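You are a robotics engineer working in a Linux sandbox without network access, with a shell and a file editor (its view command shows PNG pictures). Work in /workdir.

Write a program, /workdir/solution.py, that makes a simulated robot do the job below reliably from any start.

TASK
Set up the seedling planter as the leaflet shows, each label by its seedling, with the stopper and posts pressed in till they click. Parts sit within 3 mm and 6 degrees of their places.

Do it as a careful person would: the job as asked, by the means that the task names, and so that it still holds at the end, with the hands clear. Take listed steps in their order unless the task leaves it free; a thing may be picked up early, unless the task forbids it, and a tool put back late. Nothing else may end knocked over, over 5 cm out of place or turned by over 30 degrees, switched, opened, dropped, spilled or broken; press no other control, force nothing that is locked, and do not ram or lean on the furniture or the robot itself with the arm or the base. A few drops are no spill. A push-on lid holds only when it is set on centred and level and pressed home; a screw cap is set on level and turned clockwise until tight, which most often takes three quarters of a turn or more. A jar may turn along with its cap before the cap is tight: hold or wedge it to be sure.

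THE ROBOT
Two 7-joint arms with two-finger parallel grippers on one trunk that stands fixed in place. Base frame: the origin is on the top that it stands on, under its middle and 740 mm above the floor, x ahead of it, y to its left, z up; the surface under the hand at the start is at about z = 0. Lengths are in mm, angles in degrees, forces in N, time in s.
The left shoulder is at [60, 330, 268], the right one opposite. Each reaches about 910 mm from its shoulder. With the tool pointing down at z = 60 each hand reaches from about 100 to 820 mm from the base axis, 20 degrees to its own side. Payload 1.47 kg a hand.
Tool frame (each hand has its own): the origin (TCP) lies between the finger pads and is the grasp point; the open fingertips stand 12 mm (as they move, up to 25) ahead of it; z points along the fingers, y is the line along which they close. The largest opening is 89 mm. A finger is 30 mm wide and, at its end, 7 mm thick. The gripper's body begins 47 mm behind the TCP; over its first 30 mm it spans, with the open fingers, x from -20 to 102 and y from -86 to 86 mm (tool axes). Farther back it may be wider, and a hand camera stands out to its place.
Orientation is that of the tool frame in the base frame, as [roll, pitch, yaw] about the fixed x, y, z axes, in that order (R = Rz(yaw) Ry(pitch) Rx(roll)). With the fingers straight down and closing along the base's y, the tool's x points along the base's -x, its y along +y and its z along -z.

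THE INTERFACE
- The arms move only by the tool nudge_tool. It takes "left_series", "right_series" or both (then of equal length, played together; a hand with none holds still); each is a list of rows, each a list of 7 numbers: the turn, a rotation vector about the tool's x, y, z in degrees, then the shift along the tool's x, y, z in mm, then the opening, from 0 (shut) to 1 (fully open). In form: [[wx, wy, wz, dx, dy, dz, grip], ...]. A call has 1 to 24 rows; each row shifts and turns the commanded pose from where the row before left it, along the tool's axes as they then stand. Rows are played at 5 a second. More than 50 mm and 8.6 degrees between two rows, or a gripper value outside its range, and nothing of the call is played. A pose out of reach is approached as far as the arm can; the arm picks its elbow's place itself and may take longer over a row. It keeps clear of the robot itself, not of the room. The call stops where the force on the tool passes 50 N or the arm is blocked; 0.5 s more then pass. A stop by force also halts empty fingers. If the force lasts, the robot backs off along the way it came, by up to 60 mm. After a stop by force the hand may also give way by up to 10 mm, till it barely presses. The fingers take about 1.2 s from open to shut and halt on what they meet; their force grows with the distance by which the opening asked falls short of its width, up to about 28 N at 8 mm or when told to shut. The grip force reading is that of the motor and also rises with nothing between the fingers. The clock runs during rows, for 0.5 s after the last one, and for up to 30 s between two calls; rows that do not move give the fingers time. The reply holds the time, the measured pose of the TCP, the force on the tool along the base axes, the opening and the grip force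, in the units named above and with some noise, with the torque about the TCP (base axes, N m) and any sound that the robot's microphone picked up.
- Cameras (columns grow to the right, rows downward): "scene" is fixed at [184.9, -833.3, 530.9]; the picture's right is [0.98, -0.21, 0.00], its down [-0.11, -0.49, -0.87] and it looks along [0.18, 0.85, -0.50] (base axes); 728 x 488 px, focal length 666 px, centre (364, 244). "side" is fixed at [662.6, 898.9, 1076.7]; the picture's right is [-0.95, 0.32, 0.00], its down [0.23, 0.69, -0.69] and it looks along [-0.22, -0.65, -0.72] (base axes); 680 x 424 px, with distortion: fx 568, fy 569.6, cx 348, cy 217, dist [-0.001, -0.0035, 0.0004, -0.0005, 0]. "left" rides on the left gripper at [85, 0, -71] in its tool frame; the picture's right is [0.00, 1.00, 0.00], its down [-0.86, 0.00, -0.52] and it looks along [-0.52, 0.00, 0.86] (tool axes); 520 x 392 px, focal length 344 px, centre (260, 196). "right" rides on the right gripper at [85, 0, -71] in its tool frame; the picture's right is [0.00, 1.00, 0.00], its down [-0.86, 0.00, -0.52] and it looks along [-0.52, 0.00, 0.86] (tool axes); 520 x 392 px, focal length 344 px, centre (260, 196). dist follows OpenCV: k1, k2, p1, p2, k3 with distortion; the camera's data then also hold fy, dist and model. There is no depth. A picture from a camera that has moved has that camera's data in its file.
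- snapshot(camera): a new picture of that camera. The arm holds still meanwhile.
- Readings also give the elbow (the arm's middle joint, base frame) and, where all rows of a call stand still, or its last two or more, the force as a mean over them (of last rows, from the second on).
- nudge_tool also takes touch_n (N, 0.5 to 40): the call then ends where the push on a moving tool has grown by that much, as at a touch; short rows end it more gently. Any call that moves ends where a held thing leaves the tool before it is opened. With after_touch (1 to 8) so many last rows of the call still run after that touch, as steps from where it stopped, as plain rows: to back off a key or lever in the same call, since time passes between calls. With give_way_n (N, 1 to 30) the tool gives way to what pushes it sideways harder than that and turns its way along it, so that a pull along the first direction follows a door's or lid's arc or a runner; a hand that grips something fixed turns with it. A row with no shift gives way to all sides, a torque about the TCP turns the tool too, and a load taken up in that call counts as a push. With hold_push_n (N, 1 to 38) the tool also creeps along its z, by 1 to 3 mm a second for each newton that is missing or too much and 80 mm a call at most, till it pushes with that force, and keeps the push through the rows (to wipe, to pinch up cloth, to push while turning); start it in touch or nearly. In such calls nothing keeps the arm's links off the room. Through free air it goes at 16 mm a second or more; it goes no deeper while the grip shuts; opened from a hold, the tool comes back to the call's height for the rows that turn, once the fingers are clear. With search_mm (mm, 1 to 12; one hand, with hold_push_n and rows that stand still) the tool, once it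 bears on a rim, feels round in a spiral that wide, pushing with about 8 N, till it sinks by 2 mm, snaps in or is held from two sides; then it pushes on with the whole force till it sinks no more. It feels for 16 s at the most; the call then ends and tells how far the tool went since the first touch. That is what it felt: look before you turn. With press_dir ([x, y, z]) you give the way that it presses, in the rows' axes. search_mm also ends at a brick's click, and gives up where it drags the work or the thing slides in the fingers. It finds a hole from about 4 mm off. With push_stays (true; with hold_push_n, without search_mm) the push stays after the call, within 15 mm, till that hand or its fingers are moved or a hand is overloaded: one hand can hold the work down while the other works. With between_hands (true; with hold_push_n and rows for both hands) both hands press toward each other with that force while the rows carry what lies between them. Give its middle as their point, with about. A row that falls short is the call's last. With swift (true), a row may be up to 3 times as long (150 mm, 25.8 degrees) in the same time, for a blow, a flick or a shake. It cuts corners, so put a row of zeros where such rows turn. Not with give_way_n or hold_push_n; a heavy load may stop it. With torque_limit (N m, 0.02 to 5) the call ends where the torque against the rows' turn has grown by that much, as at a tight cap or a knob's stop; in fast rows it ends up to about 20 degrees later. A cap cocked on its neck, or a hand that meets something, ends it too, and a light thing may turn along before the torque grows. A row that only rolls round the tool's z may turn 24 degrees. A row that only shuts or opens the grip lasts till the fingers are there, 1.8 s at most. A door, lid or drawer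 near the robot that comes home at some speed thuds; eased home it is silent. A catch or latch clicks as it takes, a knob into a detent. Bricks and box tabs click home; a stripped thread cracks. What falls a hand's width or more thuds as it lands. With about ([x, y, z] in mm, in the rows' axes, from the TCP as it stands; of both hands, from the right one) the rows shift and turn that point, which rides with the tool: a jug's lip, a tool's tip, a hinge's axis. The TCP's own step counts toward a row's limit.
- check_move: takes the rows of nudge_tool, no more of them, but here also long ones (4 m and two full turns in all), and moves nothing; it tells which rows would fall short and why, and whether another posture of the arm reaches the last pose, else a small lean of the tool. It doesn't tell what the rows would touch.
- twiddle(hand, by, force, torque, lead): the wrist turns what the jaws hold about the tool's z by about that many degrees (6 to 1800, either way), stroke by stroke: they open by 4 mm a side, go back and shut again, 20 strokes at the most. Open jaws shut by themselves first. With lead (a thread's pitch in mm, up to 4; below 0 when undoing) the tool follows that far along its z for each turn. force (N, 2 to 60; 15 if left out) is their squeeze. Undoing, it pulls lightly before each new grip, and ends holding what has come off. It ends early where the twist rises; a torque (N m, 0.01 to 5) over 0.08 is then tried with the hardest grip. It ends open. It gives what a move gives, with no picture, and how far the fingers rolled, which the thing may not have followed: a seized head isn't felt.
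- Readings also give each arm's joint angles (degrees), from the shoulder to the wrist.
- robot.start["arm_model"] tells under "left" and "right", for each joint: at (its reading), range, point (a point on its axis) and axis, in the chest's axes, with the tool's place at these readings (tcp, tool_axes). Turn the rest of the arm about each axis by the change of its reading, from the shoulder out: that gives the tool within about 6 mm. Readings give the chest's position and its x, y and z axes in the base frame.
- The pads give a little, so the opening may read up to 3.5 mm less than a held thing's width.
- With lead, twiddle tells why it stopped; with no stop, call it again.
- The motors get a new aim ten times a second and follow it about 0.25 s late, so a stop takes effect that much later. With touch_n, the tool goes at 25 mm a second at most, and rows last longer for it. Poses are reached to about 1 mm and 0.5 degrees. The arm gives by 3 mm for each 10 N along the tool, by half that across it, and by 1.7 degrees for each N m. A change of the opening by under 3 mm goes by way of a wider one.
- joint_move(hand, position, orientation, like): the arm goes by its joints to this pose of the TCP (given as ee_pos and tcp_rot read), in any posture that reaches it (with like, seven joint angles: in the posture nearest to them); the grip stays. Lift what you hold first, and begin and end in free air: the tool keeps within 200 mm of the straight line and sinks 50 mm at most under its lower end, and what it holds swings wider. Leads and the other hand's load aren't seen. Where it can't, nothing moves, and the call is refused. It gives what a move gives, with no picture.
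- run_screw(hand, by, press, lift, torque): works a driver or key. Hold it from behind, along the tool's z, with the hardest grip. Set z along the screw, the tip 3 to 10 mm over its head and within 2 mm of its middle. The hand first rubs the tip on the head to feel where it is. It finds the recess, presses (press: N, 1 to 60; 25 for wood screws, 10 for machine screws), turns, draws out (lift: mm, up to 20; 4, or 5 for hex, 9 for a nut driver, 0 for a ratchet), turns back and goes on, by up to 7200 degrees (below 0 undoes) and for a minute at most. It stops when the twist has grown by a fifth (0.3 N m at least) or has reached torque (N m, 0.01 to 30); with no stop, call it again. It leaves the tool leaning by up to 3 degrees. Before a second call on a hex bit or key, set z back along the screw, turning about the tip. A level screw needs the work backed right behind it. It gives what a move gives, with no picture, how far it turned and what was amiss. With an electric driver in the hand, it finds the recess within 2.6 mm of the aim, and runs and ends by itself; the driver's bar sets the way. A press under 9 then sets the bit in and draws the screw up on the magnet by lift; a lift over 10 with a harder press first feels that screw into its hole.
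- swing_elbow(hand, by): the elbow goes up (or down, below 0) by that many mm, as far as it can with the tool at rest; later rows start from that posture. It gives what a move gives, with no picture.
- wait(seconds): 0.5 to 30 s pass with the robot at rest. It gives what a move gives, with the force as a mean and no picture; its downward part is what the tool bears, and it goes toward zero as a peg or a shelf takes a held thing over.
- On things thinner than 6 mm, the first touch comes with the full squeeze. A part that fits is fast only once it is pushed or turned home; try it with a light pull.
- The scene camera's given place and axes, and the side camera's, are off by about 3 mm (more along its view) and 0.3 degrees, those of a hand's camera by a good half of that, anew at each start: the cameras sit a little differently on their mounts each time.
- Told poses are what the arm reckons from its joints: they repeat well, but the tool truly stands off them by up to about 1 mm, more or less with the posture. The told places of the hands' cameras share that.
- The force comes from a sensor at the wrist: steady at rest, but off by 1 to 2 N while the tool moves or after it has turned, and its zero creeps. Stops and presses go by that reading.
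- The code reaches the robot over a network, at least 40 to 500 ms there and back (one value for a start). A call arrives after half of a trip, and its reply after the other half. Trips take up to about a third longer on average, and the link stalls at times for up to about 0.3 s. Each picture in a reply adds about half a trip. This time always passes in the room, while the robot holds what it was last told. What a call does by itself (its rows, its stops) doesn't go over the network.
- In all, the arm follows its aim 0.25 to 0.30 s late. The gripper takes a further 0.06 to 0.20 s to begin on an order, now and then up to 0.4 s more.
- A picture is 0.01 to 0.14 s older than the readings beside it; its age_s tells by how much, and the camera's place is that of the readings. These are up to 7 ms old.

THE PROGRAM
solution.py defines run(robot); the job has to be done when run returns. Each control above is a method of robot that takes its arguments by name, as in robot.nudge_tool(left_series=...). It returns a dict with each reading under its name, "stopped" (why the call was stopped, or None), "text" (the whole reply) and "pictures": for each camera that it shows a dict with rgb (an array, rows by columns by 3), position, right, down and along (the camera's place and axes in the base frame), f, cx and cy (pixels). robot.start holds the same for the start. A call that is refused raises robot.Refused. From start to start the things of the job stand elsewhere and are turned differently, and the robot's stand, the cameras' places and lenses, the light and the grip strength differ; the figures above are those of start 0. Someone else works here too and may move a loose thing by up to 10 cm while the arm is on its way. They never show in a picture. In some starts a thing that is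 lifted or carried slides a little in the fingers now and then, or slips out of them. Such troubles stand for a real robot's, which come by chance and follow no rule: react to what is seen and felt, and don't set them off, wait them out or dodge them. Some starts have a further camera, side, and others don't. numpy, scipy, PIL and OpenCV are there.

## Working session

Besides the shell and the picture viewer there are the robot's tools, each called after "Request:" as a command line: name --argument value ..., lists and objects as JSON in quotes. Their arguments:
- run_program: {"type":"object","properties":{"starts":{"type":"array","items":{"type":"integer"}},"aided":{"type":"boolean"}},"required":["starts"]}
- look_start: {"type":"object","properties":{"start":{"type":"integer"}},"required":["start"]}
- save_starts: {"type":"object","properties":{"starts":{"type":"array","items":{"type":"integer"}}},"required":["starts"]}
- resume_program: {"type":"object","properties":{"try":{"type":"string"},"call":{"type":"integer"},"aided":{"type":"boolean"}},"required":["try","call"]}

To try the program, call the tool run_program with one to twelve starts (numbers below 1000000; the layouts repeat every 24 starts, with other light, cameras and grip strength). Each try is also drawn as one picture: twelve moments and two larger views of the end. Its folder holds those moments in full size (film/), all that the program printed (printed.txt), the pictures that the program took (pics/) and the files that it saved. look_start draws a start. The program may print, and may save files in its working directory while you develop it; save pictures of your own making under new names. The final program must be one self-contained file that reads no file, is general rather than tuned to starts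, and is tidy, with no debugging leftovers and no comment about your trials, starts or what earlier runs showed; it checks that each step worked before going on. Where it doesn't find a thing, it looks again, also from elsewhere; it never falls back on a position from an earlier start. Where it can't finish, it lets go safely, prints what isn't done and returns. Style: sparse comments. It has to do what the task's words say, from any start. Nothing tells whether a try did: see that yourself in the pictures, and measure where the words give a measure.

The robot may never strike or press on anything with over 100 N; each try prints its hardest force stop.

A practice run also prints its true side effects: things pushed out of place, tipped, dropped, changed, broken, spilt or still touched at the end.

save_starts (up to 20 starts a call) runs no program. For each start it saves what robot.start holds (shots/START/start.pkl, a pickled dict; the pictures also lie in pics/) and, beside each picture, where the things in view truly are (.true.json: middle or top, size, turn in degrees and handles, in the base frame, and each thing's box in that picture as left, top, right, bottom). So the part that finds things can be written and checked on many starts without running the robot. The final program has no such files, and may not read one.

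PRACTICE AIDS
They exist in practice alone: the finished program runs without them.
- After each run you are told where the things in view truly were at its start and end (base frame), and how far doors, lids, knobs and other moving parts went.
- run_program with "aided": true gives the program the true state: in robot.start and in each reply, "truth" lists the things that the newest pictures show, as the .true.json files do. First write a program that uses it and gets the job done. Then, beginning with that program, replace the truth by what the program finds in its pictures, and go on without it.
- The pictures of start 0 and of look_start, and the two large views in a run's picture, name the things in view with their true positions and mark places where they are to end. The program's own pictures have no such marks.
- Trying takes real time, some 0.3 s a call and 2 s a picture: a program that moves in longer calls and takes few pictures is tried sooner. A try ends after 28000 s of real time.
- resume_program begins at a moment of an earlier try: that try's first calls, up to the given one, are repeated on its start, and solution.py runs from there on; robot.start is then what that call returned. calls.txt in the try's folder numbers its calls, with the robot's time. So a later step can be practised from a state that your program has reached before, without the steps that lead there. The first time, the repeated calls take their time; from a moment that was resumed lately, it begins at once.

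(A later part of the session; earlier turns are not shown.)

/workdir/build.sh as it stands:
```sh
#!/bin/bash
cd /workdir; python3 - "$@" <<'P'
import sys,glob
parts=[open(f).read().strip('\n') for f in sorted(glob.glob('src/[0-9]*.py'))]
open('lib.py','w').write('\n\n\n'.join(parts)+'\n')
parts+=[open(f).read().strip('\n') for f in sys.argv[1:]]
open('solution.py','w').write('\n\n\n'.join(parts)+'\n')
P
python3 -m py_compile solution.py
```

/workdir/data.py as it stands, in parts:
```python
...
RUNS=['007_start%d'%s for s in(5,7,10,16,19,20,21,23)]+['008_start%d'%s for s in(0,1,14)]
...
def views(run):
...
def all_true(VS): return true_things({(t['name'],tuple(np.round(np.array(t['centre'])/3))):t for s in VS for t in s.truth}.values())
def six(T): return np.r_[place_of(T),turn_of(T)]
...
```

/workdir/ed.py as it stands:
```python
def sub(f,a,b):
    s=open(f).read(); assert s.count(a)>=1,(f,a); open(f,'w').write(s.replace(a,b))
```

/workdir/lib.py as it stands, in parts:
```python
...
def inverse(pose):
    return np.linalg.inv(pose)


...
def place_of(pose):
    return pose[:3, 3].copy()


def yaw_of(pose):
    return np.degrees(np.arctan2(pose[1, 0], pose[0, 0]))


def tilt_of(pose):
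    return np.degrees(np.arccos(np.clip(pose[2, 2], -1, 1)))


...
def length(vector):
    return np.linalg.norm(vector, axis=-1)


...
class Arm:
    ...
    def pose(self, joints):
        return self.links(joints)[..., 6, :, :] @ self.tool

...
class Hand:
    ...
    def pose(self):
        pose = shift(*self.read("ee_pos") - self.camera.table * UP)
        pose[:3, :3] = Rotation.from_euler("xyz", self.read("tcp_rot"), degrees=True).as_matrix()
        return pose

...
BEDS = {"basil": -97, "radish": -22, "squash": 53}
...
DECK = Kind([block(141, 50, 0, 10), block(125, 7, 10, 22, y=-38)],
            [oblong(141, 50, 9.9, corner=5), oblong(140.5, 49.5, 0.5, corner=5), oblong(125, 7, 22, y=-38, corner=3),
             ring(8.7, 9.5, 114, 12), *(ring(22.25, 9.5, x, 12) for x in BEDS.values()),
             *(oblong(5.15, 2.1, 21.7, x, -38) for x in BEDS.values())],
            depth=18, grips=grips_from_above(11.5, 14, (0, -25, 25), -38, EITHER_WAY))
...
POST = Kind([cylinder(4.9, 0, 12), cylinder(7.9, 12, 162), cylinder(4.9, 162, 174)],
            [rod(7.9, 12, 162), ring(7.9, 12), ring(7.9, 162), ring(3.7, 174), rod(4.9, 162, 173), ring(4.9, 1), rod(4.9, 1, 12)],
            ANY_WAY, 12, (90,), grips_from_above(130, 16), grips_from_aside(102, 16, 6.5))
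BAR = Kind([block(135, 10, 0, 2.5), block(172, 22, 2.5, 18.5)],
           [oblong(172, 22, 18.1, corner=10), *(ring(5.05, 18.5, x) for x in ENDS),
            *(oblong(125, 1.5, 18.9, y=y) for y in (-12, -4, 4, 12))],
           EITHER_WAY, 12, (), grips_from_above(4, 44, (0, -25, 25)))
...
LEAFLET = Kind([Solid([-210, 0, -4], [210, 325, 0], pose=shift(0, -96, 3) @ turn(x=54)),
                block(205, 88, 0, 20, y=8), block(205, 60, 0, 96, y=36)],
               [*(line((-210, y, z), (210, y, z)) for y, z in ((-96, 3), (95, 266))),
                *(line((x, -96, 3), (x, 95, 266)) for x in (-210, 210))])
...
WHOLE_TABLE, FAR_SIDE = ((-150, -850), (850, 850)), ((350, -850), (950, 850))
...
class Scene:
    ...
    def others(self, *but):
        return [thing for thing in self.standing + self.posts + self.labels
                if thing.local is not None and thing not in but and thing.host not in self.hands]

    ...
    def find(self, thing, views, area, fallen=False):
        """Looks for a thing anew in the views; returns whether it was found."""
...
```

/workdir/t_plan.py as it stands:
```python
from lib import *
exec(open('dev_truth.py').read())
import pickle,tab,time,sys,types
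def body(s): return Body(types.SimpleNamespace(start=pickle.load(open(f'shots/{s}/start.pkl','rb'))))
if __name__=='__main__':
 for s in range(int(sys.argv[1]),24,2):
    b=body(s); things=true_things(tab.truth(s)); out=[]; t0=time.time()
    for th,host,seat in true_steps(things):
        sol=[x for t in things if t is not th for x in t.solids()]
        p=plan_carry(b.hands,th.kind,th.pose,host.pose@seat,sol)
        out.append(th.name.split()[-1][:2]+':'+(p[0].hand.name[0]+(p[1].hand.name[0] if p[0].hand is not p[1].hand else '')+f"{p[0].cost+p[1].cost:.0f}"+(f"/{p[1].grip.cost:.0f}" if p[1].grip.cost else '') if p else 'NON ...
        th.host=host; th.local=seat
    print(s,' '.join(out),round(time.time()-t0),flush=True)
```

```bash
cd /workdir && cat > t_survey.py <<'E'
from data import *
import sys,lib
for run in RUNS[int(sys.argv[1])::2]:
  VS=[v for v in views(run) if v.tag=='survey']; T=all_true(VS); S=Scene([]); f=lib.fit_edges; sh=[]
  def g(kind,*a,**k):
    o=f(kind,*a,**k)
    if kind is POST: sh.append(round(float(o[1]),2))
    return o
  lib.fit_edges=g
  miss=[t.name for t in S.standing if not S.find(t,VS,FAR_SIDE if t.kind is LEAFLET else WHOLE_TABLE)]; bad=[]; lib.fit_edges=f
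  for t in S.others():
    c=min((x for x in T if x.kind is t.kind and (t.colour not in BEDS or t.name==x.name)),key=lambda x:length(place_of(x.pose-t.pose))); d=inverse(c.pose)@t.pose
    if length(place_of(d))>2.5 or tilt_of(d)>2 or len(t.kind.turns)==1 and abs(yaw_of(d))>2: bad.append((t.name,six(d)))
  print(run,miss,bad,sh,flush=True)
E
export OMP_NUM_THREADS=1 OPENBLAS_NUM_THREADS=1; time (python3 t_survey.py 0 & python3 t_survey.py 1; wait); python3 -m pyflakes lib.py
```

```text
Traceback (most recent call last):
  File "/workdir/t_survey.py", line 10, in <module>
    miss=[t.name for t in S.standing if not S.find(t,VS,FAR_SIDE if t.kind is LEAFLET else WHOLE_TABLE)]; bad=[]; lib.fit_edges=f
                                            ~~~~~~^^^^^^^^^^^^^^^^^^^^^^^^^^^^^^^^^^^^^^^^^^^^^^^^^^^^^
  File "/workdir/lib.py", line 1078, in find
    floors = [0] + [self.deck.pose[2, 3] + 10] * (fallen and kind not in (DECK, BAR))
                    ~~~~~~~~~~~~~~^^^^^^
TypeError: 'NoneType' object is not subscriptable
Traceback (most recent call last):
  File "/workdir/t_survey.py", line 10, in <module>
    miss=[t.name for t in S.standing if not S.find(t,VS,FAR_SIDE if t.kind is LEAFLET else WHOLE_TABLE)]; bad=[]; lib.fit_edges=f
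                                            ~~~~~~^^^^^^^^^^^^^^^^^^^^^^^^^^^^^^^^^^^^^^^^^^^^^^^^^^^^^
  File "/workdir/lib.py", line 1078, in find
    floors = [0] + [self.deck.pose[2, 3] + 10] * (fallen and kind not in (DECK, BAR))
                    ~~~~~~~~~~~~~~^^^^^^
TypeError: 'NoneType' object is not subscriptable

real	0m0.451s
user	0m0.773s
sys	0m0.106s
python3.13: No module named pyflakes
```

```bash
cd /workdir && python3 - <<'E'
from ed import sub
sub('src/70_scene.py','[0] + [self.deck.pose[2, 3] + 10] * (fallen and kind not in (DECK, BAR))','[0, self.deck.pose[2, 3] + 10] if fallen and kind.falls else [0]')
E
./build.sh dev_log.py; export OMP_NUM_THREADS=1 OPENBLAS_NUM_THREADS=1; time (python3 t_survey.py 0 & python3 t_survey.py 1; wait)
```

```text
007_start5 [] [] [0.72, 0.71]
007_start7 [] [('leaflet', array([-5.17, -0.36,  0.1 ,  0.  ,  0.03, -0.02]))] [0.78, 0.76]
007_start10 [] [] [0.78, 0.61]
007_start16 [] [] [0.8, 0.8]
007_start19 [] [('leaflet', array([ 2.03, -0.91,  1.25, -0.11, -0.03,  0.26]))] [0.68, 0.67]
007_start20 [] [] [0.82, 0.85]
007_start21 [] [] [0.7, 0.72]
007_start23 [] [] [0.71, 0.73]
008_start0 [] [] [0.69, 0.76]
008_start1 [] [('leaflet', array([ 2.44, -1.37,  1.  , -0.08, -0.02, -0.48]))] [0.64, 0.71]
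008_start14 [] [] [0.65, 0.63]
real	3m14.046s
user	6m1.812s
sys	0m1.442s
```

Request:
run_program --starts '[24,38,31]'

```text
start 24: the program ran to its end; ended at 1542 s after 900 calls; force stops 0; side effects: none; picture: runs/011_start24/film.png
truly, at the start (base frame, mm): planter trough middle [345.0, 38.0, 38.0], turned -95.0 degrees; planter deck middle [492.0, 318.0, 11.0], turned -2.0 degrees; net cup middle [485.0, 48.0, 26.0], turned 75.0 degrees; basil seedling middle [276.0, -304.0, 44.0], turned 119.0 degrees; basil label middle [435.0, -376.0, 26.0], turned -90.0 degrees; net cup middle [198.0, -191.0, 26.0], turned 169.0 degrees; radish seedling middle [362.0, -389.0, 44.0], turned -13.0 degrees; radish label middle [436.0, -216.0, 26.0], turned -90.0 degrees; net cup middle [531.0, -228.0, 26.0], turned 79.0 degrees; squash seedling middle [266.0, -215.0, 44.0], turned -92.0 degrees; squash label middle [435.0, -296.0, 26.0], turned -90.0 degrees; grow light bar middle [191.0, 53.0, 10.0], turned -94.0 degrees; filler stopper middle [254.0, 402.0, 12.0], turned -116.0 degrees; lamp post middle [358.0, 447.0, 95.0], turned -84.0 degrees; lamp post middle [423.0, 454.0, 95.0], turned -84.0 degrees; label holder middle [435.0, -296.0, 9.0], turned -90.0 degrees
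truly, at the end (base frame, mm): planter trough middle [345.0, 38.0, 38.0], turned -95.0 degrees; planter deck middle [345.0, 38.0, 69.0], turned -94.0 degrees; net cup middle [485.0, 48.0, 26.0], turned 75.0 degrees; basil seedling middle [276.0, -304.0, 44.0], turned 119.0 degrees; basil label middle [435.0, -376.0, 26.0], turned -90.0 degrees; net cup middle [198.0, -191.0, 26.0], turned 169.0 degrees; radish seedling middle [362.0, -389.0, 44.0], turned -13.0 degrees; radish label middle [436.0, -216.0, 26.0], turned -90.0 degrees; net cup middle [531.0, -228.0, 26.0], turned 79.0 degrees; squash seedling middle [266.0, -215.0, 44.0], turned -92.0 degrees; squash label middle [435.0, -296.0, 26.0], turned -90.0 degrees; grow light bar middle [191.0, 53.0, 10.0], turned -94.0 degrees; filler stopper middle [254.0, 402.0, 12.0], turned -116.0 degrees; lamp post middle [358.0, 447.0, 95.0], turned -84.0 degrees; lamp post middle [423.0, 454.0, 95.0], turned -84.0 degrees

start 38: the program ran to its end; ended at 1266 s after 964 calls; force stops 0; side effects: planter radish label is still touched; picture: runs/011_start38/film.png
truly, at the start (base frame, mm): planter trough middle [344.0, -97.0, 38.0], turned -90.0 degrees; planter deck middle [395.0, 166.0, 11.0], turned 4.0 degrees; net cup middle [144.0, -114.0, 26.0], turned 138.0 degrees; basil seedling middle [338.0, -399.0, 44.0], turned -51.0 degrees; basil label middle [435.0, -539.0, 26.0], turned -96.0 degrees; net cup middle [460.0, -231.0, 26.0], turned -143.0 degrees; radish seedling middle [297.0, -504.0, 44.0], turned -22.0 degrees; radish label middle [452.0, -380.0, 26.0], turned -96.0 degrees; net cup middle [174.0, -427.0, 26.0], turned 44.0 degrees; squash seedling middle [331.0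, -311.0, 44.0], turned 103.0 degrees; squash label middle [443.0, -460.0, 26.0], turned -96.0 degrees; grow light bar middle [243.0, -149.0, 10.0], turned -90.0 degrees; filler stopper middle [386.0, 377.0, 12.0], turned 155.0 degrees; lamp post middle [387.0, 295.0, 95.0], turned -103.0 degrees; lamp post middle [450.0, 281.0, 95.0], turned -103.0 degrees; label holder middle [443.0, -460.0, 9.0], turned -96.0 degrees
truly, at the end (base frame, mm): planter trough middle [341.0, -101.0, 38.0], turned -89.0 degrees; planter deck middle [324.0, -101.0, 48.0], turned -89.0 degrees; net cup middle [330.0, -4.0, 38.0], turned -173.0 degrees; basil seedling middle [346.0, -6.0, 53.0], turned 87.0 degrees; basil label middle [307.0, -4.0, 87.0], turned -89.0 degrees; net cup middle [333.0, -154.0, 38.0], turned -132.0 degrees; radish seedling middle [348.0, -79.0, 52.0], turned 95.0 degrees; radish label middle [241.0, -720.0, 388.0], turned 115.0 degrees; net cup middle [332.0, -78.0, 38.0], turned 96.0 degrees; squash seedling middle [349.0, -153.0, 52.0], turned 90.0 degrees; squash label middle [443.0, -460.0, 26.0], turned -96.0 degrees; grow light bar middle [243.0, -149.0, 10.0], turned -90.0 degrees; filler stopper middle [336.0, -215.0, 42.0], turned 117.0 degrees; lamp post middle [387.0, 295.0, 95.0], turned -103.0 degrees; lamp post middle [450.0, 281.0, 95.0], turned -103.0 degrees

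start 31: the program ran to its end; ended at 768 s after 522 calls; force stops 0; side effects: none; picture: runs/011_start31/film.png
truly, at the start (base frame, mm): planter trough middle [409.0, 112.0, 38.0], turned 59.0 degrees; planter deck middle [383.0, 375.0, 11.0], turned 0.0 degrees; net cup middle [70.0, -141.0, 26.0], turned -71.0 degrees; basil seedling middle [229.0, -240.0, 44.0], turned -106.0 degrees; basil label middle [451.0, -290.0, 26.0], turned -96.0 degrees; net cup middle [552.0, -379.0, 26.0], turned 124.0 degrees; radish seedling middle [304.0, -203.0, 44.0], turned 127.0 degrees; radish label middle [467.0, -131.0, 26.0], turned -96.0 degrees; net cup middle [295.0, -367.0, 26.0], turned -35.0 degrees; squash seedling middle [300.0, -111.0, 44.0], turned -61.0 degrees; squash label middle [459.0, -210.0, 26.0], turned -96.0 degrees; grow light bar middle [148.0, 98.0, 10.0], turned -110.0 degrees; filler stopper middle [283.0, 548.0, 12.0], turned -139.0 degrees; lamp post middle [432.0, 489.0, 95.0], turned -101.0 degrees; lamp post middle [496.0, 477.0, 95.0], turned -101.0 degrees; leaflet middle [679.0, 179.0, 133.0], turned -85.0 degrees
truly, at the end (base frame, mm): planter trough middle [409.0, 112.0, 38.0], turned 59.0 degrees; planter deck middle [409.0, 112.0, 69.0], turned 59.0 degrees; net cup middle [388.0, 100.0, 54.0], turned 137.0 degrees; basil seedling middle [349.0, 35.0, 76.0], turned -90.0 degrees; basil label middle [479.0, -299.0, 13.0], turned -96.0 degrees; net cup middle [426.0, 165.0, 54.0], turned -78.0 degrees; radish seedling middle [388.0, 100.0, 76.0], turned 110.0 degrees; radish label middle [467.0, -131.0, 26.0], turned -96.0 degrees; net cup middle [350.0, 35.0, 54.0], turned -51.0 degrees; squash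 seedling middle [427.0, 165.0, 76.0], turned 102.0 degrees; squash label middle [459.0, -210.0, 26.0], turned -96.0 degrees; grow light bar middle [148.0, 98.0, 10.0], turned -110.0 degrees; filler stopper middle [457.0, 217.0, 71.0], turned -80.0 degrees; lamp post middle [432.0, 489.0, 95.0], turned -101.0 degrees; lamp post middle [496.0, 477.0, 95.0], turned -101.0 degrees
```

```bash
cd /workdir; cat lg.py; for s in 24 38 31; do echo == $s; grep -v '^  #\|^PIC\|^ *$' runs/011_start$s/printed.txt | tail -n +16 | cut -c1-130 | head -34; done; ls runs/011_start24/pics | head -8
```

```text
import sys,re
# lg.py file regex : compact call log lines
for l in open(sys.argv[1]):
    if not re.search(sys.argv[2],l): continue
    l=re.sub(r"'press_dir': \[[^\]]*\]|; the commanded pose is now the measured one|\((left|right) hand\)|[{}']|nudge |3x\[0. 0. 0. 0. 0. 0.\]|topped in row \d+|the force on the tool changed by as much as was asked; the commanded pose now lies on the rows. line as far along as the tool got",'',l)
    l=re.sub(r'-?0\.(?=[ \]])','0',l); print(re.sub(r' +',' ',l.replace(',','')).strip()[:int(sys.argv[3]) if len(sys.argv)>3 else 400])
== 24
FIT 15 measure DECK [15] 2 [ 0.2 -0.2 -0.4] [-0. -0.  0.] 0.87 81
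FIT 16 measure DECK [16] 2 [-0.   0.2 -0.1] [-0.  0. -0.] 0.91 73
FIT 17 measure_load DECK [17] 0.6 [0.3 0.2 0. ] [-0.  -0.1  0.3] 0.91 49
FIT 18 measure_load DECK [17] 4 [0.3 0.2 0. ] [-0.  -0.1  0.3] 0.91 49
FIT 19 measure_load DECK [18] 0.6 [0.3 0.2 0. ] [ 0.  -0.   0.2] 0.87 47
FIT 20 measure_load DECK [18] 4 [ 0.3  0.2 -0. ] [ 0.  -0.   0.2] 0.87 47
FIT 21 measure_load DECK [19] 0.6 [1.1 0.1 1.7] [-0.4 -0.1  0.2] 0.45 25
FIT 22 measure_load DECK [19] 4 [0.3 0.2 4.2] [-0.6 -0.3  0.4] 0.96 54
FIT 23 measure_load DECK [20] 0.6 [ 0.9 -0.   1. ] [-0.2  0.2 -0. ] 0.36 20
FIT 24 measure_load DECK [20] 4 [-0.  -0.2  3.8] [-3.2 -0.1 -0.1] 0.97 60
FIT 25 measure TROUGH [18, 19, 20] 2 [ 0.1  0.1 -0.5] [-0. -0.  0.] 1.0 133
LOWER DECK left [345.2  38.4  57.4] tool [305.9  41.7 102.6]
Setting the deck: the left hand was stopped: stopped in row 2 (left hand): the held thing left the tool; the commanded pose is now
SEARCH 26 deck [21, 22, 23] 0.38 [ 71. -76.   0.] 179 0
SEARCH 27 deck [24, 25, 26] 0.39 [73. 66. -0.] -179 0
SEARCH 28 deck [27, 28, 29] 0.44 [  88. -584.   -0.] -4 0
SEARCH 29 deck [41, 42, 43] 0.41 [ -15. -494.    0.] -90 0
Setting the deck: the deck cannot be found.
SEARCH 30 deck [55, 56, 57] 0.36 [57. 87.  0.] 178 0
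SEARCH 31 deck [58, 59, 60] 0.35 [ 415. -127.    0.] 171 0
SEARCH 32 deck [61, 62, 63] 0.47 [  88. -598.   -0.] 0 0
SEARCH 33 deck [75, 76, 77] 0.4 [ -15. -510.    0.] -90 0
Setting the deck: the deck cannot be found.
SEARCH 34 deck [89, 90, 91] 0.41 [83. 83.  0.] -179 0
SEARCH 35 deck [92, 93, 94] 0.36 [283. -86.  -0.] 172 0
SEARCH 36 deck [95, 96, 97] 0.49 [  86. -598.   -0.] 0 0
SEARCH 37 deck [109, 110, 111] 0.4 [ -2. 591.  -0.] -90 0
Setting the deck: the deck cannot be found.
SEARCH 38 deck [123, 124, 125] 0.35 [ 70. -71.   0.] 178 0
SEARCH 39 deck [126, 127, 128] 0.37 [79. 62.  0.] 177 0
SEARCH 40 deck [129, 130, 131] 0.48 [  86. -598.    0.] 0 0
SEARCH 41 deck [143, 144, 145] 0.41 [ -4. 589.   0.] 90 0
Setting the deck: the deck cannot be found.
SEARCH 42 deck [157, 158, 159] 0.41 [82. 96.  0.] 179 0
== 38
FIT 15 measure DECK [15] 2 [ 0.4  0.2 -0.1] [-0.  0. -0.] 0.76 74
FIT 16 measure DECK [16] 2 [ 0.1 -2.2 -0. ] [ 0.  -0.  -0.2] 0.13 10
FIT 17 measure DECK [16] 8 [-0.3 11.2 -0.2] [-0.   0.  -0.3] 0.21 15
Setting the deck: the deck is not where it was.
SEARCH 18 deck [17, 18, 19] 1.4 [368. 175.  -0.] 3 0
FIT 19 measure DECK [20] 2 [ 0.5  0.  -0.5] [-0.  0. -0.] 0.82 79
FIT 20 measure DECK [21] 2 [ 0.   0.2 -0.2] [-0.  0. -0.] 0.85 67
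Setting the deck: the left hand was stopped: stopped in row 5 (left hand): the force on the tool changed by as much as was asked; 
FIT 21 measure DECK [22] 2 [ 0.1 -0.2  0.1] [-0.  0.  0.] 0.84 81
FIT 22 measure DECK [23] 2 [ 0.2 -0.2 -0.1] [-0.  0.  0.] 0.84 67
Setting the deck: the left hand was stopped: stopped in row 5 (left hand): the force on the tool changed by as much as was asked; 
FIT 23 measure DECK [24] 2 [ 0.1  0.  -0. ] [-0.  0.  0.] 0.82 79
FIT 24 measure DECK [25] 2 [ 0.1 -0.  -0. ] [ 0. -0. -0.] 0.82 65
Setting the deck: the left hand was stopped: stopped in row 5 (left hand): the force on the tool changed by as much as was asked; 
FIT 25 measure DECK [26] 2 [ 0.8 -0.7 -0.2] [-0.   0.   0.1] 0.83 79
FIT 26 measure DECK [27] 2 [0.5 0.3 0. ] [ 0. -0. -0.] 0.85 68
FIT 27 measure_load DECK [28] 0.6 [ 0.9 -1.1  0.4] [-0.  -0.   0.2] 0.43 22
FIT 28 measure_load DECK [28] 4 [ 0.9 -1.4  0.8] [-7.5  0.2  0.3] 0.93 51
FIT 29 measure_load DECK [29] 0.6 [-0.1 -0.1  0.1] [-0.6 -0.   0.1] 0.91 51
FIT 30 measure_load DECK [29] 4 [-0.1 -0.1  0. ] [-0.7 -0.1  0.1] 0.91 51
FIT 31 measure_load DECK [30] 0.6 [-0.1 -0.1  0.2] [-0.8 -0.  -0.1] 0.86 48
FIT 32 measure_load DECK [30] 4 [-0.1 -0.1  0. ] [-1.  -0.  -0.1] 0.88 49
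FIT 33 measure_load DECK [31] 0.6 [-0.1 -0.1  0.2] [-1.   0.  -0.1] 0.89 50
FIT 34 measure_load DECK [31] 4 [-0.1 -0.1  0.1] [-1.1 -0.  -0.1] 0.89 50
FIT 35 measure TROUGH [29, 30, 31] 2 [ 0.6 -0.2  0.4] [-0. -0.  0.] 0.96 92
LOWER DECK left [343.5 -96.7  58. ] tool [306.  -96.6  98.1]
FIT 36 check DECK [32] 0.8 [ 0.9 -1.  -0.8] [-0.   0.1  0.2] 0.93 88
The deck is in place.
FIT 37 measure STOPPER [33] 2 [ 0.2 -0.   0. ] [-0.  0. -0.] 0.73 27
FIT 38 measure STOPPER [34] 2 [0.3 0.3 0.1] [-0. -0. -0.] 0.71 24
FIT 39 measure_load STOPPER [35] 0.6 [ 0.  -0.7 -0.3] [ 0.  0. -0.] 0.67 14
FIT 40 measure_load STOPPER [35] 4 [ 0.1 -0.3 -1.5] [ 0.3  3.6 -0. ] 0.83 19
Setting the stopper: the hands cannot meet.
Setting the stopper: it sits badly in the fingers.
== 31
FIT 15 measure DECK [15] 2 [0.3 0.3 0.1] [-0.  0. -0.] 0.94 88
FIT 16 measure DECK [16] 2 [0.2 0.  0. ] [-0.  0.  0.] 0.94 76
FIT 17 measure_load DECK [17] 0.6 [ 0.1  0.1 -0. ] [0.  0.1 0.3] 0.93 52
FIT 18 measure_load DECK [17] 4 [ 0.1  0.1 -0. ] [0.  0.1 0.3] 0.91 51
FIT 19 measure_load DECK [18] 0.6 [ 0.1  0.1 -0. ] [-0.   0.1  0.4] 0.96 54
FIT 20 measure_load DECK [18] 4 [ 0.1  0.1 -0. ] [-0.   0.1  0.4] 0.96 54
FIT 21 measure_load DECK [19] 0.6 [ 0.1  0.1 -0.1] [-0.1  0.1  0.3] 0.82 46
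FIT 22 measure_load DECK [19] 4 [ 0.1  0.1 -0.1] [-0.1  0.1  0.3] 0.82 46
FIT 23 measure_load DECK [20] 0.6 [ 0.1  0.1 -0. ] [-0.   0.1  0.4] 0.98 55
FIT 24 measure_load DECK [20] 4 [ 0.1  0.1 -0. ] [-0.   0.1  0.4] 0.98 55
FIT 25 measure TROUGH [18, 19, 20] 2 [ 0.2 -0.   0.3] [-0.1  0.   0.1] 0.93 125
LOWER DECK left [409.2 111.2  58.3] tool [442.   91.7  95.5]
FIT 26 check DECK [21] 0.8 [ 0.2 -0.  -0.8] [0.  0.1 0.1] 0.96 90
The deck is in place.
FIT 27 measure STOPPER [22] 2 [-0.1  0.6  0.1] [-0.   0.  -0.1] 0.88 30
FIT 28 measure STOPPER [23] 2 [ 0.2 -0.   0.2] [-0.   0.  -0.1] 0.91 31
FIT 29 measure_load STOPPER [24] 0.6 [0.1 0.4 0.2] [-0.  0.  0.] 0.88 30
FIT 30 measure_load STOPPER [24] 4 [0.1 0.4 0.3] [ 0.   0.2 -0. ] 0.88 30
FIT 31 measure_load STOPPER [25] 0.6 [0.1 0.4 0.3] [-0.1  0.1  0. ] 0.79 27
FIT 32 measure_load STOPPER [25] 4 [0.3 0.4 0.2] [-0.4  0.8  0. ] 0.83 29
FIT 33 measure DECK [25] 2 [ 0.3  0.3 -0.3] [ 0.  -0.   0.1] 0.98 40
LOWER STOPPER left [457.2 215.7  58.9] tool [457.3 215.9  94.3]
FIT 34 measure DECK [26] 2 [ 0.3  0.1 -0.1] [ 0.  0. -0.] 1.0 43
FIT 35 check STOPPER [26] 0.8 [ 0.  -0.   0.8] [ 0.2  0.2 -0. ] 0.85 29
The stopper is in place.
FIT 36 measure CUP [27] 2 [ 0.4  0.2 -0.2] [-0. -0.  0.] 0.89 42
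FIT 37 measure CUP [28] 2 [ 0.1 -0.2 -0.2] [-0. -0.  0.] 0.9 46
FIT 38 measure_load CUP [29] 0.6 [-0.2  0.3  0.2] [ 0. -0.  0.] 0.84 42
FIT 39 measure_load CUP [29] 4 [-0.4  0.3  0.4] [ 0.1 -0.1  0. ] 0.88 44
FIT 40 measure_load CUP [30] 0.6 [-0.1  0.3  0.2] [0.1 0.  0. ] 0.76 38
FIT 41 measure_load CUP [30] 4 [-0.2  0.3  0.3] [ 0.2 -0.2  0. ] 0.78 39
FIT 42 measure DECK [30] 2 [-0.  -0.5 -0.4] [ 0.  -0.  -0.1] 0.95 73
LOWER CUP right [350.   33.8  27.5] tool [349.9  34.   92.1]
FIT 43 measure DECK [31] 2 [-0.1 -0.1 -0.4] [ 0.   0.  -0.1] 0.94 66
000_left.json
000_left.png
000_right.json
000_right.png
000_scene.json
000_scene.png
000_side.json
000_side.png
```

```bash
cd /workdir && cat > seg.sh <<'E'
#!/bin/bash
# seg.sh run from to [regex] [width]
sed -n "/$2/,/$3/{p;/$3/q}" runs/$1/printed.txt > /tmp/seg.txt; python3 lg.py /tmp/seg.txt "${4:-.}" ${5:-170}
E
chmod +x seg.sh; ./seg.sh 011_start24 '^FIT 16 ' 'Setting' '^  #.*(nudge|joint)|PIC' 130; echo; ./seg.sh 011_start38 '^FIT 20 ' 'Setting' '^  #' 150;  grep -v '^  #\|^PIC\|^ *$\|^FIT' runs/011_start38/printed.txt | tail -n +23 | cut -c1-110 | head -50; grep REFUSED runs/011_start*/printed.txt | cut -c10-260 | head -20
```

```text
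# 127.9 l 1x[0 0 0 0 -0.2 9.1] g32 -> [489.9 280.7 62.2] [-179.9 0.0 -2.2] F[0.2 0.1 -0.1] T[-0.02 0.02 0.0] o32.0/0.1
# 131.5 l 7x[0 0 0 0 0 26.] g32 touch_n: 5 -> [490.4 280.6 36.4] [-179.9 0.0 -2.2] F[0.0 0.2 0.1] T[-0.03 -0.02 0.01] o32.0/0.0
# 133.2 l 1x[0 0 0 0 0 0] g0 -> [490.4 280.6 36.4] [-179.9 0.0 -2.2] F[0.3 0.0 0.0] T[-0.04 -0.19 0.02] o13.9/27.9
# 135.1 l 5x[ 0 0 0 0 0 -20] g0 -> [489.6 280.9 56.9] [180.0 0.0 -2.2] F[0.1 0.3 -1.8] T[-0.07 0.01 0.0] o13.9/27.9
# 137.4 l 7x[ 0 0 0 0.1 0 -90.4] g0 -> [490.0 281.0 146.9] [180.0 0.0 -2.2] F[0.2 0.0 -1.7] T[-0.05 0.04 0.0] o13.9/27.5
PIC 17 left
# 142.4 joint l [489.8 281. 170.4] -> [489.4 281.0 170.2] [180.0 0.0 -2.2] F[-0.1 0.2 -1.7] T[-0.07 -0.01 0.0] o13.9/27.9 [ 6. -3.
# 144.6 joint l [475.2 -73.2 331. ] -> [475.2 -73.2 330.4] [179.9 0.1 -90.0] F[-0.5 0.7 -1.5] T[-0.06 -0.03 -0.01] o13.9/27.7 [ 43
PIC 18 left
# 151.6 joint l [288.3 199.8 331. ] -> [287.8 199.7 330.1] [179.8 0.2 60.0] F[-0.1 0.6 -1.5] T[-0.11 -0.08 0.0] o13.9/27.2 [ 27. -
PIC 19 left
# 158.6 joint l [307.3 41.4 163.1] -> [307.3 41.5 162.8] [179.9 0.3 -94.6] F[-0.5 0.6 -1.7] T[-0.07 -0.03 -0.01] o13.9/27.5 [ 51. 
PIC 20 left
# 163.1 l 2x[ 3.9 0.5 -0.1 -0.1 1.7 19.2] g0 -> [306.6 41.7 158.1] [-179.2 0.0 -94.6] F[-0.4 0.9 -1.1] T[-0.11 -0.08 0.0] o0.0/23.

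# 138.9 l 1x[0 0 0 0 -1.8 9. ] g32 -> [370.5 142.9 62.9] [169.6 -0.2 3.3] F[-0.1 0.0 -0.1] T[0.0 -0.01 0.0] o32.6/0.1
# 139.9 wait l [] -> [370.3 142.8 63.4] [169.6 -0.3 3.3] F[-0.1 0.1 0.2] T[-0.02 -0.02 0.0] o32.6/0.0
# 140.7 l 1x[ 0.2 -0.1 -0.1 -0.2 0.2 2.1] g32 -> [369.9 141.9 60.9] [169.6 -0.3 3.3] F[0.0 0.1 0.1] T[-0.02 0.01 0.01] o32.6/0.1
# 141.8 wait l [] -> [370.0 141.9 61.1] [169.6 -0.3 3.3] F[0.0 0.1 0.1] T[-0.02 0.0 0.01] o32.6/0.1
# 142.5 l 1x[ 0.7 -0.4 -0.2 0 -0.3 2.1] g32 -> [370.0 141.8 58.7] [170.5 0.2 3.3] F[0.0 -0.1 0.1] T[0.0 0.01 0.01] o32.6/0.0
# 143.6 wait l [] -> [369.9 141.8 58.7] [170.5 0.2 3.3] F[0.1 -0.1 0.2] T[0.0 0.02 0.0] o32.6/0.0
# 144.4 l 1x[-0.3 0.1 0 0.2 -0.6 1.9] g32 -> [370.0 141.7 57.2] [170.5 0.2 3.3] F[0.0 -0.1 0.3] T[0.02 0.0 0.01] o32.6/0.0
# 145.4 wait l [] -> [370.1 141.6 57.3] [170.5 0.2 3.3] F[0.1 0.1 0.3] T[-0.01 0.02 0.01] o32.6/0.1
# 146.2 l 1x[-0.3 0.1 0 0 -0.8 1.9] g32 -> [370.7 142.5 54.8] [170.0 0.4 3.7] F[-0.1 -0.3 0.2] T[0.04 -0.03 0.01] o32.6/0.1
# 147.3 wait l [] -> [370.7 142.7 54.8] [170.1 0.4 3.8] F[0.0 -0.4 0.4] T[0.06 0.0 0.01] o32.6/0.0
# 149.1 l 5x[-0.4 0.6 0.6 -1.2 -2.6 17.8] g32 touch_n: 5 -> [369.8 142.3 38.0] [169.8 -0.6 3.3] F[-0.3 0.2 0.5] T[-0.04 0.01 0.0] o32.6/0.0 ["s : the 
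LOWER STOPPER left [ 356.5 -211.9   58.7] tool [ 356.4 -212.7   95.3]
The stopper is in place.
LOWER CUP left [356.2  -0.4  27.3] tool [356.6  -0.5  92.4]
The net cup is in place.
LOWER CUP right [355.9 -75.7  27.3] tool [357.5 -76.1  94.9]
The net cup is in place.
LOWER CUP right [ 355.9 -150.6   27.1] tool [ 356.5 -150.7   91.8]
The net cup is in place.
LOWER SEEDLING right [356.2  -0.9  31.3] tool [356.5  -0.6 109.1]
The basil seedling is in place.
LOWER SEEDLING right [356.3 -75.7  31.5] tool [356.5 -75.  109.6]
The radish seedling is in place.
LOWER SEEDLING right [ 356.3 -150.7   31.7] tool [ 356.8 -149.2  110. ]
The squash seedling is in place.
LOWER LABEL right [305.6  -0.6  68.5] tool [305.4  -0.5 110.2]
The basil label is in place.
LOWER LABEL right [305.9 -75.8  68.4] tool [305.6 -75.5 109.7]
Setting the radish label: it does not go in.
LOWER LABEL right [302.7 -76.7  68.5] tool [302.6 -75.1 112.5]
Setting the radish label: it does not go in.
LOWER LABEL right [303.3 -75.9  68.5] tool [303.1 -74.3 112.4]
Setting the radish label: it does not go in.
Setting the radish label: the trough is not where it was.
SEARCH 144 trough [86, 87, 88] 1.13 [ 341. -101.   -0.] 91 0
Setting the radish label: the trough is not where it was.
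SEARCH 149 trough [90, 91, 92] 1.13 [ 341. -101.   -0.] 91 0
Setting the radish label: the trough is not where it was.
SEARCH 154 trough [94, 95, 96] 1.13 [ 341. -101.   -1.] 91 0
Setting the radish label: the trough is not where it was.
SEARCH 159 trough [98, 99, 100] 1.13 [ 341. -101.   -0.] 91 0
Setting the radish label: the trough is not where it was.
Stopping: the radish label could not be set. Not done: radish label, squash label, post, post, light bar.
start31/printed.txt:  # REFUSED joint_move left [ 228.4 -240.5  184.8] [74. 26.  0. 89.  0. 65. 74.] it found no way there; nothing moved
start31/printed.txt:  # REFUSED joint_move left [ 228.4 -240.5  184.8] [74. 26.  0. 89.  0. 65. 74.] it found no way there; nothing moved
start31/printed.txt:  # REFUSED joint_move left [ 228.4 -240.5  184.8] [74. 26.  0. 89.  0. 65. 74.] it found no way there; nothing moved
start31/printed.txt:  # REFUSED joint_move left [ 228.4 -240.5  184.8] [74. 26.  0. 89.  0. 65. 74.] it found no way there; nothing moved
start31/printed.txt:  # REFUSED joint_move left [ 228.4 -240.5  184.8] [74. 26.  0. 89.  0. 65. 74.] it found no way there; nothing moved
start31/printed.txt:  # REFUSED joint_move left [ 228.4 -240.5  184.8] [ 74.  26.   0.  89.   0.  65. 134.] it found no way there; nothing moved
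start31/printed.txt:  # REFUSED joint_move left [ 228.4 -240.5  184.8] [ 74.  26.   0.  89.   0.  65. 134.] it found no way there; nothing moved
start31/printed.txt:  # REFUSED joint_move left [ 228.4 -240.5  184.8] [ 74.  26.   0.  89.   0.  65. 134.] it found no way there; nothing moved
start31/printed.txt:  # REFUSED joint_move left [ 228.4 -240.5  184.8] [ 74.  26.   0.  89.   0.  65. 134.] it found no way there; nothing moved
start31/printed.txt:  # REFUSED joint_move left [ 228.4 -240.5  184.8] [ 74.  26.   0.  89.   0.  65. 134.] it found no way there; nothing moved
start31/printed.txt:  # REFUSED joint_move left [ 228.4 -240.5  184.8] [ 46.  30.  35.  89. -18.  67.  85.] it found no way there; nothing moved
start31/printed.txt:  # REFUSED joint_move left [ 228.4 -240.5  184.8] [ 46.  30.  35.  89. -18.  67.  85.] it found no way there; nothing moved
start31/printed.txt:  # REFUSED joint_move left [ 228.4 -240.5  184.8] [ 46.  30.  35.  89. -18.  67.  85.] it found no way there; nothing moved
start31/printed.txt:  # REFUSED joint_move left [ 228.4 -240.5  184.8] [ 46.  30.  35.  89. -18.  67. 145.] it found no way there; nothing moved
start31/printed.txt:  # REFUSED joint_move left [ 228.4 -240.5  184.8] [ 46.  30.  35.  89. -18.  67. 145.] it found no way there; nothing moved
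start31/printed.txt:  # REFUSED joint_move left [ 228.4 -240.5  184.8] [ 46.  30.  35.  89. -18.  67. 145.] it found no way there; nothing moved
start31/printed.txt:  # REFUSED joint_move left [ 228.4 -240.5  184.8] [ 74.  26.   0.  89.   0.  65. 104.] it found no way there; nothing moved
start31/printed.txt:  # REFUSED joint_move left [ 228.4 -240.5  184.8] [ 74.  26.   0.  89.   0.  65. 104.] it found no way there; nothing moved
start31/printed.txt:  # REFUSED joint_move left [ 228.4 -240.5  184.8] [ 74.  26.   0.  89.   0.  65. 104.] it found no way there; nothing moved
start31/printed.txt:  # REFUSED joint_move left [ 228.4 -240.5  184.8] [ 74.  26.   0.  89.   0.  65. 104.] it found no way there; nothing moved
```

```bash
cd /workdir && ./seg.sh 011_start31 'squash seedling is in' 'Stopping' '^(FIT|Set|SEARCH|LOWER|Stop)' 130;  ./seg.sh 011_start31 'squash seedling is in' 'Setting' '^  #' 200 | tail -9
```

```text
FIT 96 measure LABEL_HOLDER [57] 2 [0.2 0.5 0.1] [ 0 0 0] 0.96 27
FIT 97 measure LABEL [57] 0.5 [ 0.1 0.1 0 ] [-0.1 0.1 0 ] 1.0 28
FIT 98 measure LABEL_HOLDER [58] 2 [-0.2 0 0 ] [ 0 0 0] 1.0 13
FIT 99 measure LABEL [58] 0.5 [ 0 0.1 0 ] [0.1 0.1 0.6] 0.82 23
Setting the basil label: the right hand was stopped: s : the held thing left the tool.
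SEARCH 100 basil label [59 60 61] 1.43 [ 457. -297. 2.] 84 90
Setting the basil label: no hand has room for it.
Setting the basil label: no hand has room for it.
Setting the basil label: no hand has room for it.
Setting the basil label: no hand has room for it.
Setting the basil label: no hand has room for it.
Setting the basil label: no hand has room for it.
Setting the basil label: no hand has room for it.
Stopping: the basil label could not be set. Not done: basil label radish label squash label post post light bar.
# 730.2 wait r [] -> [450.7 -288.4 70.0] [179.7 0.3 -94.8] F[0.1 0.1 0.3] T[-0.01 0.01 -0.01] o22.4/0.1
# 731.1 r 1x[ 0.1 0.1 0.2 1.2 -0.3 2. ] g22 -> [451.3 -289.2 68.0] [179.7 0.3 -95.3] F[0.3 0.1 0.6] T[-0.02 0.04 0.0] o22.4/0.1
# 732.4 wait r [] -> [451.2 -289.1 67.9] [179.7 0.3 -95.3] F[0.3 0.2 0.3] T[-0.03 0.05 -0.01] o22.4/0.0
# 733.3 r 1x[ 0.1 0.2 0 0.6 0.2 2. ] g22 -> [450.5 -290.4 65.8] [179.9 -0.1 -95.3] F[0.1 0.3 0.3] T[-0.04 0.01 0.0] o22.4/0.0
# 734.5 wait r [] -> [450.7 -290.4 66.0] [-180.0 -0.1 -95.3] F[0.1 0.3 0.2] T[-0.03 0.02 0.0] o22.4/0.1
# 736.3 r 5x[-0.1 0 0 -0.5 -0.1 18. ] g22 touch_n: 5 -> [451.0 -289.9 48.0] [179.9 -0.1 -95.3] F[0.1 -0.3 0.0] T[0.04 0.01 -0.01] o22.4/0.0
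# 737.8 r 1x[0 0 0 0 0 0] g0 -> [451.0 -289.9 48.1] [179.9 -0.1 -95.3] F[0.0 -0.2 0.0] T[0.03 0.0 0.0] o3.9/19.8
# 739.5 r 5x[ 0 0 0 0.1 0 -20 ] g0 -> [450.8 -289.8 68.0] [-180.0 -0.1 -95.3] F[0.1 -0.3 0.0] T[0.04 0.01 0.0] o3.9/20.4
# 741.7 r 6x[ 0 -0.2 0 -0.2 0 -83.7] g0 -> [451.3 -289.6 148.1] [-179.9 0.4 -95.3] F[0.0 -0.1 0.5] T[0.01 0.01 -0.01] o0.0/16.0 [s : the held thing left the tool]
```

```bash
cd /workdir && ./seg.sh 011_start38 'basil label is in' 'Setting' '^(FIT|Set|LOWER|  #.*(touch_n|hold_push))' 175 | head -24; ./seg.sh 011_start38 'FIT 40 ' 'LOWER' '^(FIT|Set|LOWER|SEARCH|  #.*joint)' 150 | sed 's/-> .* o/o/' | head -40
```

```text
FIT 125 measure LABEL_HOLDER [79] 2 [ 0.1 -0.3 -0.1] [0 0 0] 1.0 30
FIT 126 measure LABEL [79] 0.5 [ 0.1 0 0 ] [0 0 -0.1] 0.88 21
# 857.7 r 7x[ 0 0 0 0 0 30] g22 touch_n: 5 -> [451.1 -379.5 83.7] [-179.9 0.1 83.9] F[0.0 -0.1 -0.1] T[0.0 0.0 0.01] o21.8/0.1
FIT 127 measure LABEL_HOLDER [80] 2 [ 0 0.2 0 ] [0 0 0] 1.0 12
FIT 128 measure LABEL [80] 0.5 [ 0.1 0.1 -0.1] [0 0 0.1] 0.81 22
# 869.8 r 5x[ 0 0.1 0 -0.4 0.2 18. ] g22 touch_n: 5 -> [451.7 -380.1 48.7] [-179.9 0.2 83.9] F[0.1 -0.1 0.2] T[0.01 0.01 0.0] o21.8/0.1
FIT 129 measure_load LABEL [81] 0.6 [-0.4 0.1 0 ] [ 0.1 0.3 -0.1] 1.0 18
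FIT 130 measure_load LABEL [81] 4 [-0.8 0.5 0.4] [ 0.4 0.6 -1.3] 1.0 15
FIT 131 measure_load LABEL [82] 0.6 [-0.5 0.1 -0.6] [ 0.1 0 -0.2] 0.88 14
FIT 132 measure_load LABEL [82] 4 [0.4 0.1 2.4] [0 7. -0.1] 0.94 17
FIT 133 measure DECK [82] 2 [ 0.3 -0.2 0 ] [ 0 0 0] 1.0 23
LOWER LABEL right [305.9 -75.8 68.4] tool [305.6 -75.5 109.7]
# 891.0 r 9x[0 0 0 0 0 22.] g0 touch_n: 4 -> [305.6 -75.7 124.0] [-179.9 0.1 90.0] F[-0.3 -0.5 0.2] T[0.0 -0.02 0.01] o4.1/25.5 ["s : the force on the tool changed by as much 
# 894.9 r 9x[ 0 0 0 0 0 21.] g0 touch_n: 4 -> [304.8 -76.1 114.8] [180.0 0.0 89.8] F[-0.1 -0.4 1.1] T[-0.01 -0.05 0.01] o4.1/25.5 ["s : the force on the tool changed by as muc
# 897.7 r 6x[0 0 0 0 0 0] g0 hold_push_n: 8 give_way_n: 3 -> [305.3 -75.8 114.8] [180.0 0.0 89.8] F[-2.7 -0.7 8.7] T[-0.18 0.08 0.0] o4.1/25.7
# 900.8 r 7x[-0.2 -0.1 0.1 0.3 0.5 17.4] g0 touch_n: 4 -> [306.2 -76.4 114.7] [-179.5 -0.2 89.7] F[0.1 -0.5 0.8] T[0.02 -0.01 0.01] o4.1/25.4 ["s : the force on the tool chang
# 903.7 r 6x[0 0 0 0 0 0] g0 hold_push_n: 8 give_way_n: 3 -> [306.6 -76.1 114.6] [-179.5 -0.1 89.8] F[-1.8 0.2 6.7] T[-0.18 0.08 0.01] o4.1/25.3
# 907.2 r 8x[ 0.1 0.1 -0.4 0.6 0.6 17.6] g0 touch_n: 4 -> [305.8 -75.4 114.6] [-180.0 0.1 89.8] F[-0.2 -0.4 0.7] T[0.04 0.0 0.0] o4.1/25.5 ["s : the force on the tool changed 
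# 910.0 r 6x[0 0 0 0 0 0] g0 hold_push_n: 8 give_way_n: 3 -> [306.0 -75.1 114.5] [179.9 0.1 89.8] F[-1.4 -1.8 8.2] T[-0.1 -0.07 0.01] o4.1/26.1
# 913.2 r 7x[ 0.1 0.2 0.1 0.4 0.4 17. ] g0 touch_n: 4 -> [305.4 -74.5 114.6] [-180.0 0.1 89.8] F[-0.1 -0.3 0.7] T[0.04 0.01 0.0] o4.1/25.9 ["s : the force on the tool changed 
# 916.1 r 6x[0 0 0 0 0 0] g0 hold_push_n: 8 give_way_n: 3 -> [306.2 -73.8 114.6] [-179.8 0.0 89.8] F[-0.1 -2.1 8.3] T[-0.1 0.03 0.0] o4.1/25.6
# 919.4 r 7x[ 0.2 -0.2 -0.4 0.4 -0.1 16.2] g0 touch_n: 4 -> [304.3 -74.9 114.8] [179.9 -0.3 89.7] F[2.7 -0.5 0.7] T[-0.05 -0.15 0.01] o4.1/25.9 ["s : the force on the tool cha
# 922.2 r 6x[0 0 0 0 0 0] g0 hold_push_n: 8 give_way_n: 3 -> [304.6 -74.6 114.6] [-179.8 -0.1 89.7] F[0.5 -1.1 8.5] T[-0.19 -0.06 0.01] o4.1/26.2
# 925.5 r 7x[ 0.3 -0.2 0 0.4 0.9 16. ] g0 touch_n: 4 -> [304.1 -76.3 114.9] [-179.6 0.2 89.7] F[1.1 0.3 0.7] T[-0.02 -0.09 0.01] o4.1/26.0 ["s : the force on the tool changed 
FIT 40 measure_load STOPPER [35] 4 [ 0.1 -0.3 -1.5] [ 0.3 3.6 0 ] 0.83 19
# 299.6 joint l [387.3 377.6 280.3] o17.8/27.6 [ -8. -29. 0 136. 0 73. 37.]
# 301.3 joint l [304.5 119.7 253.3] o17.8/27.5 [ 8. -16. 0 140 46. 89. 1.
# 302.9 joint l [256. -36.8 345.5] o17.8/27.8 [ 20 -4. 3. 144. 92. 104. -
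# REFUSED joint_move left [300.5 -88.3 388.8] [ 40 9. 0 148. 138. 120 -72.] it found no way there; nothing moved
# REFUSED joint_move left [300.5 -88.3 388.8] [ 40 9. 0 148. 138. 120 -72.] it found no way there; nothing moved
# 304.3 joint l [256.2 -37.2 420.2] o17.8/28.1 [ 21. -13. 3. 142. 95. 104
# REFUSED joint_move left [300.5 -88.3 420.3] [ 40 3. 1. 149. 140 115. -68.] it found no way there; nothing moved
# 306.4 joint l [262.6 12.1 355.1] o17.8/27.9 [ 25. -13. 3. 121. 48. 97. -3
# 308.1 joint l [413.4 113. 411.4] o17.8/28.0 [ 30 -12. 2. 100 0 90 -48.
# 309.8 joint l [238.2 -13.5 336.3] o17.8/28.0 [ 34. -5. 0 116. 46. 100
# 311.5 joint l [192.9 -91.8 391.2] o17.8/27.9 [ 35. 2. 2. 132. 92. 110 -6
# REFUSED joint_move left [300.5 -88.3 388.8] [ 40 9. 0 148. 138. 120 -72.] it found no way there; nothing moved
# 313.7 joint l [218.1 -23.6 336.9] o17.8/27.8 [ 34. -5. 3. 116. 46. 100 -6
# 315.3 joint l [385.8 73.6 411.4] o17.8/27.9 [ 37. -12. 1. 100 0 90 
# 317.0 joint l [211.1 -26.2 336.3] o17.8/28.1 [ 39. -5. -1. 116. 46. 100
# 318.7 joint l [176.5 -96.6 391.2] o17.8/28.2 [ 39. 2. 0 132. 92. 110 -
# REFUSED joint_move left [300.5 -88.3 388.8] [ 40 9. 0 148. 138. 120 -72.] it found no way there; nothing moved
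# REFUSED joint_move left [300.3 -88.1 389. ] [ 40 6. 0 150 138. 116. -116.] it found no way there; nothing moved
# REFUSED joint_move left [300.3 -88.1 389. ] [ 40 6. 0 150 138. 116. -116.] it found no way there; nothing moved
# 319.9 joint l [177.5 -96.8 420.3] o17.8/27.6 [ 39. -1. 0 131. 93. 110 -6
# REFUSED joint_move left [300.3 -88.1 420.3] [ 40 0 0 150 141. 111. -112.] it found no way there; nothing moved
# 321.9 joint l [207.9 -30.2 350.9] o17.8/28.0 [ 38. -7. 1. 115. 47. 10
# 323.6 joint l [381. 67.6 411.4] o17.8/28.2 [ 35. -12. 3. 100 1. 90 -9
# 325.3 joint l [208.4 -29.8 338.7] o17.8/28.3 [ 38. -6. 1. 117. 46. 99
# 326.9 joint l [175.3 -98.9 392. ] o17.8/27.7 [ 39. 0 0 133. 92. 107. -10
# REFUSED joint_move left [300.3 -88.1 389. ] [ 40 6. 0 150 138. 116. -116.] it found no way there; nothing moved
# 329.1 joint l [208. -30.4 339.3] o17.8/27.6 [ 38. -6. 2. 116. 46. 99
# 331.0 joint l [379.9 66.2 411.4] o17.8/28.1 [ 39. -12. 0 100 0 90 -112
# 332.6 joint l [207.4 -30.2 338.7] o17.8/28.3 [ 41. -6. -2. 116. 46. 9
# 334.3 joint l [174.7 -99.1 392. ] o17.8/27.9 [ 42. 0 -2. 133. 92. 107.
# REFUSED joint_move left [300.3 -88.1 389. ] [ 40 6. 0 150 138. 116. -116.] it found no way there; nothing moved
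# REFUSED joint_move left [300.1 -88.8 388.3] [ 43. 11. 0 149. 144. 124. 17.] it found no way there; nothing moved
# REFUSED joint_move left [300.1 -88.8 388.3] [ 43. 11. 0 149. 144. 124. 17.] it found no way there; nothing moved
# 335.8 joint l [175.3 -99.3 420.3] o17.8/27.7 [ 42. -3. -2. 132. 94. 107.
# REFUSED joint_move left [300.1 -88.8 420.3] [ 43. 4. 1. 150 147. 119. 21.] it found no way there; nothing moved
# 337.9 joint l [201.9 -35. 353.1] o17.8/27.6 [ 39. -8. 1. 116. 47. 99. 
# 339.7 joint l [371.9 56.7 411.4] o17.8/28.1 [ 39. -12. 2. 100 0 90 -47
# 341.4 joint l [183.8 -37.2 339.3] o17.8/27.9 [ 40 -4. 2. 116. 48. 102. -25.]
# REFUSED joint_move left [ 158.9 -105.6 402.1] [ 42. 3. 0 133. 96. 112. -4.] it found no way there; nothing moved
```

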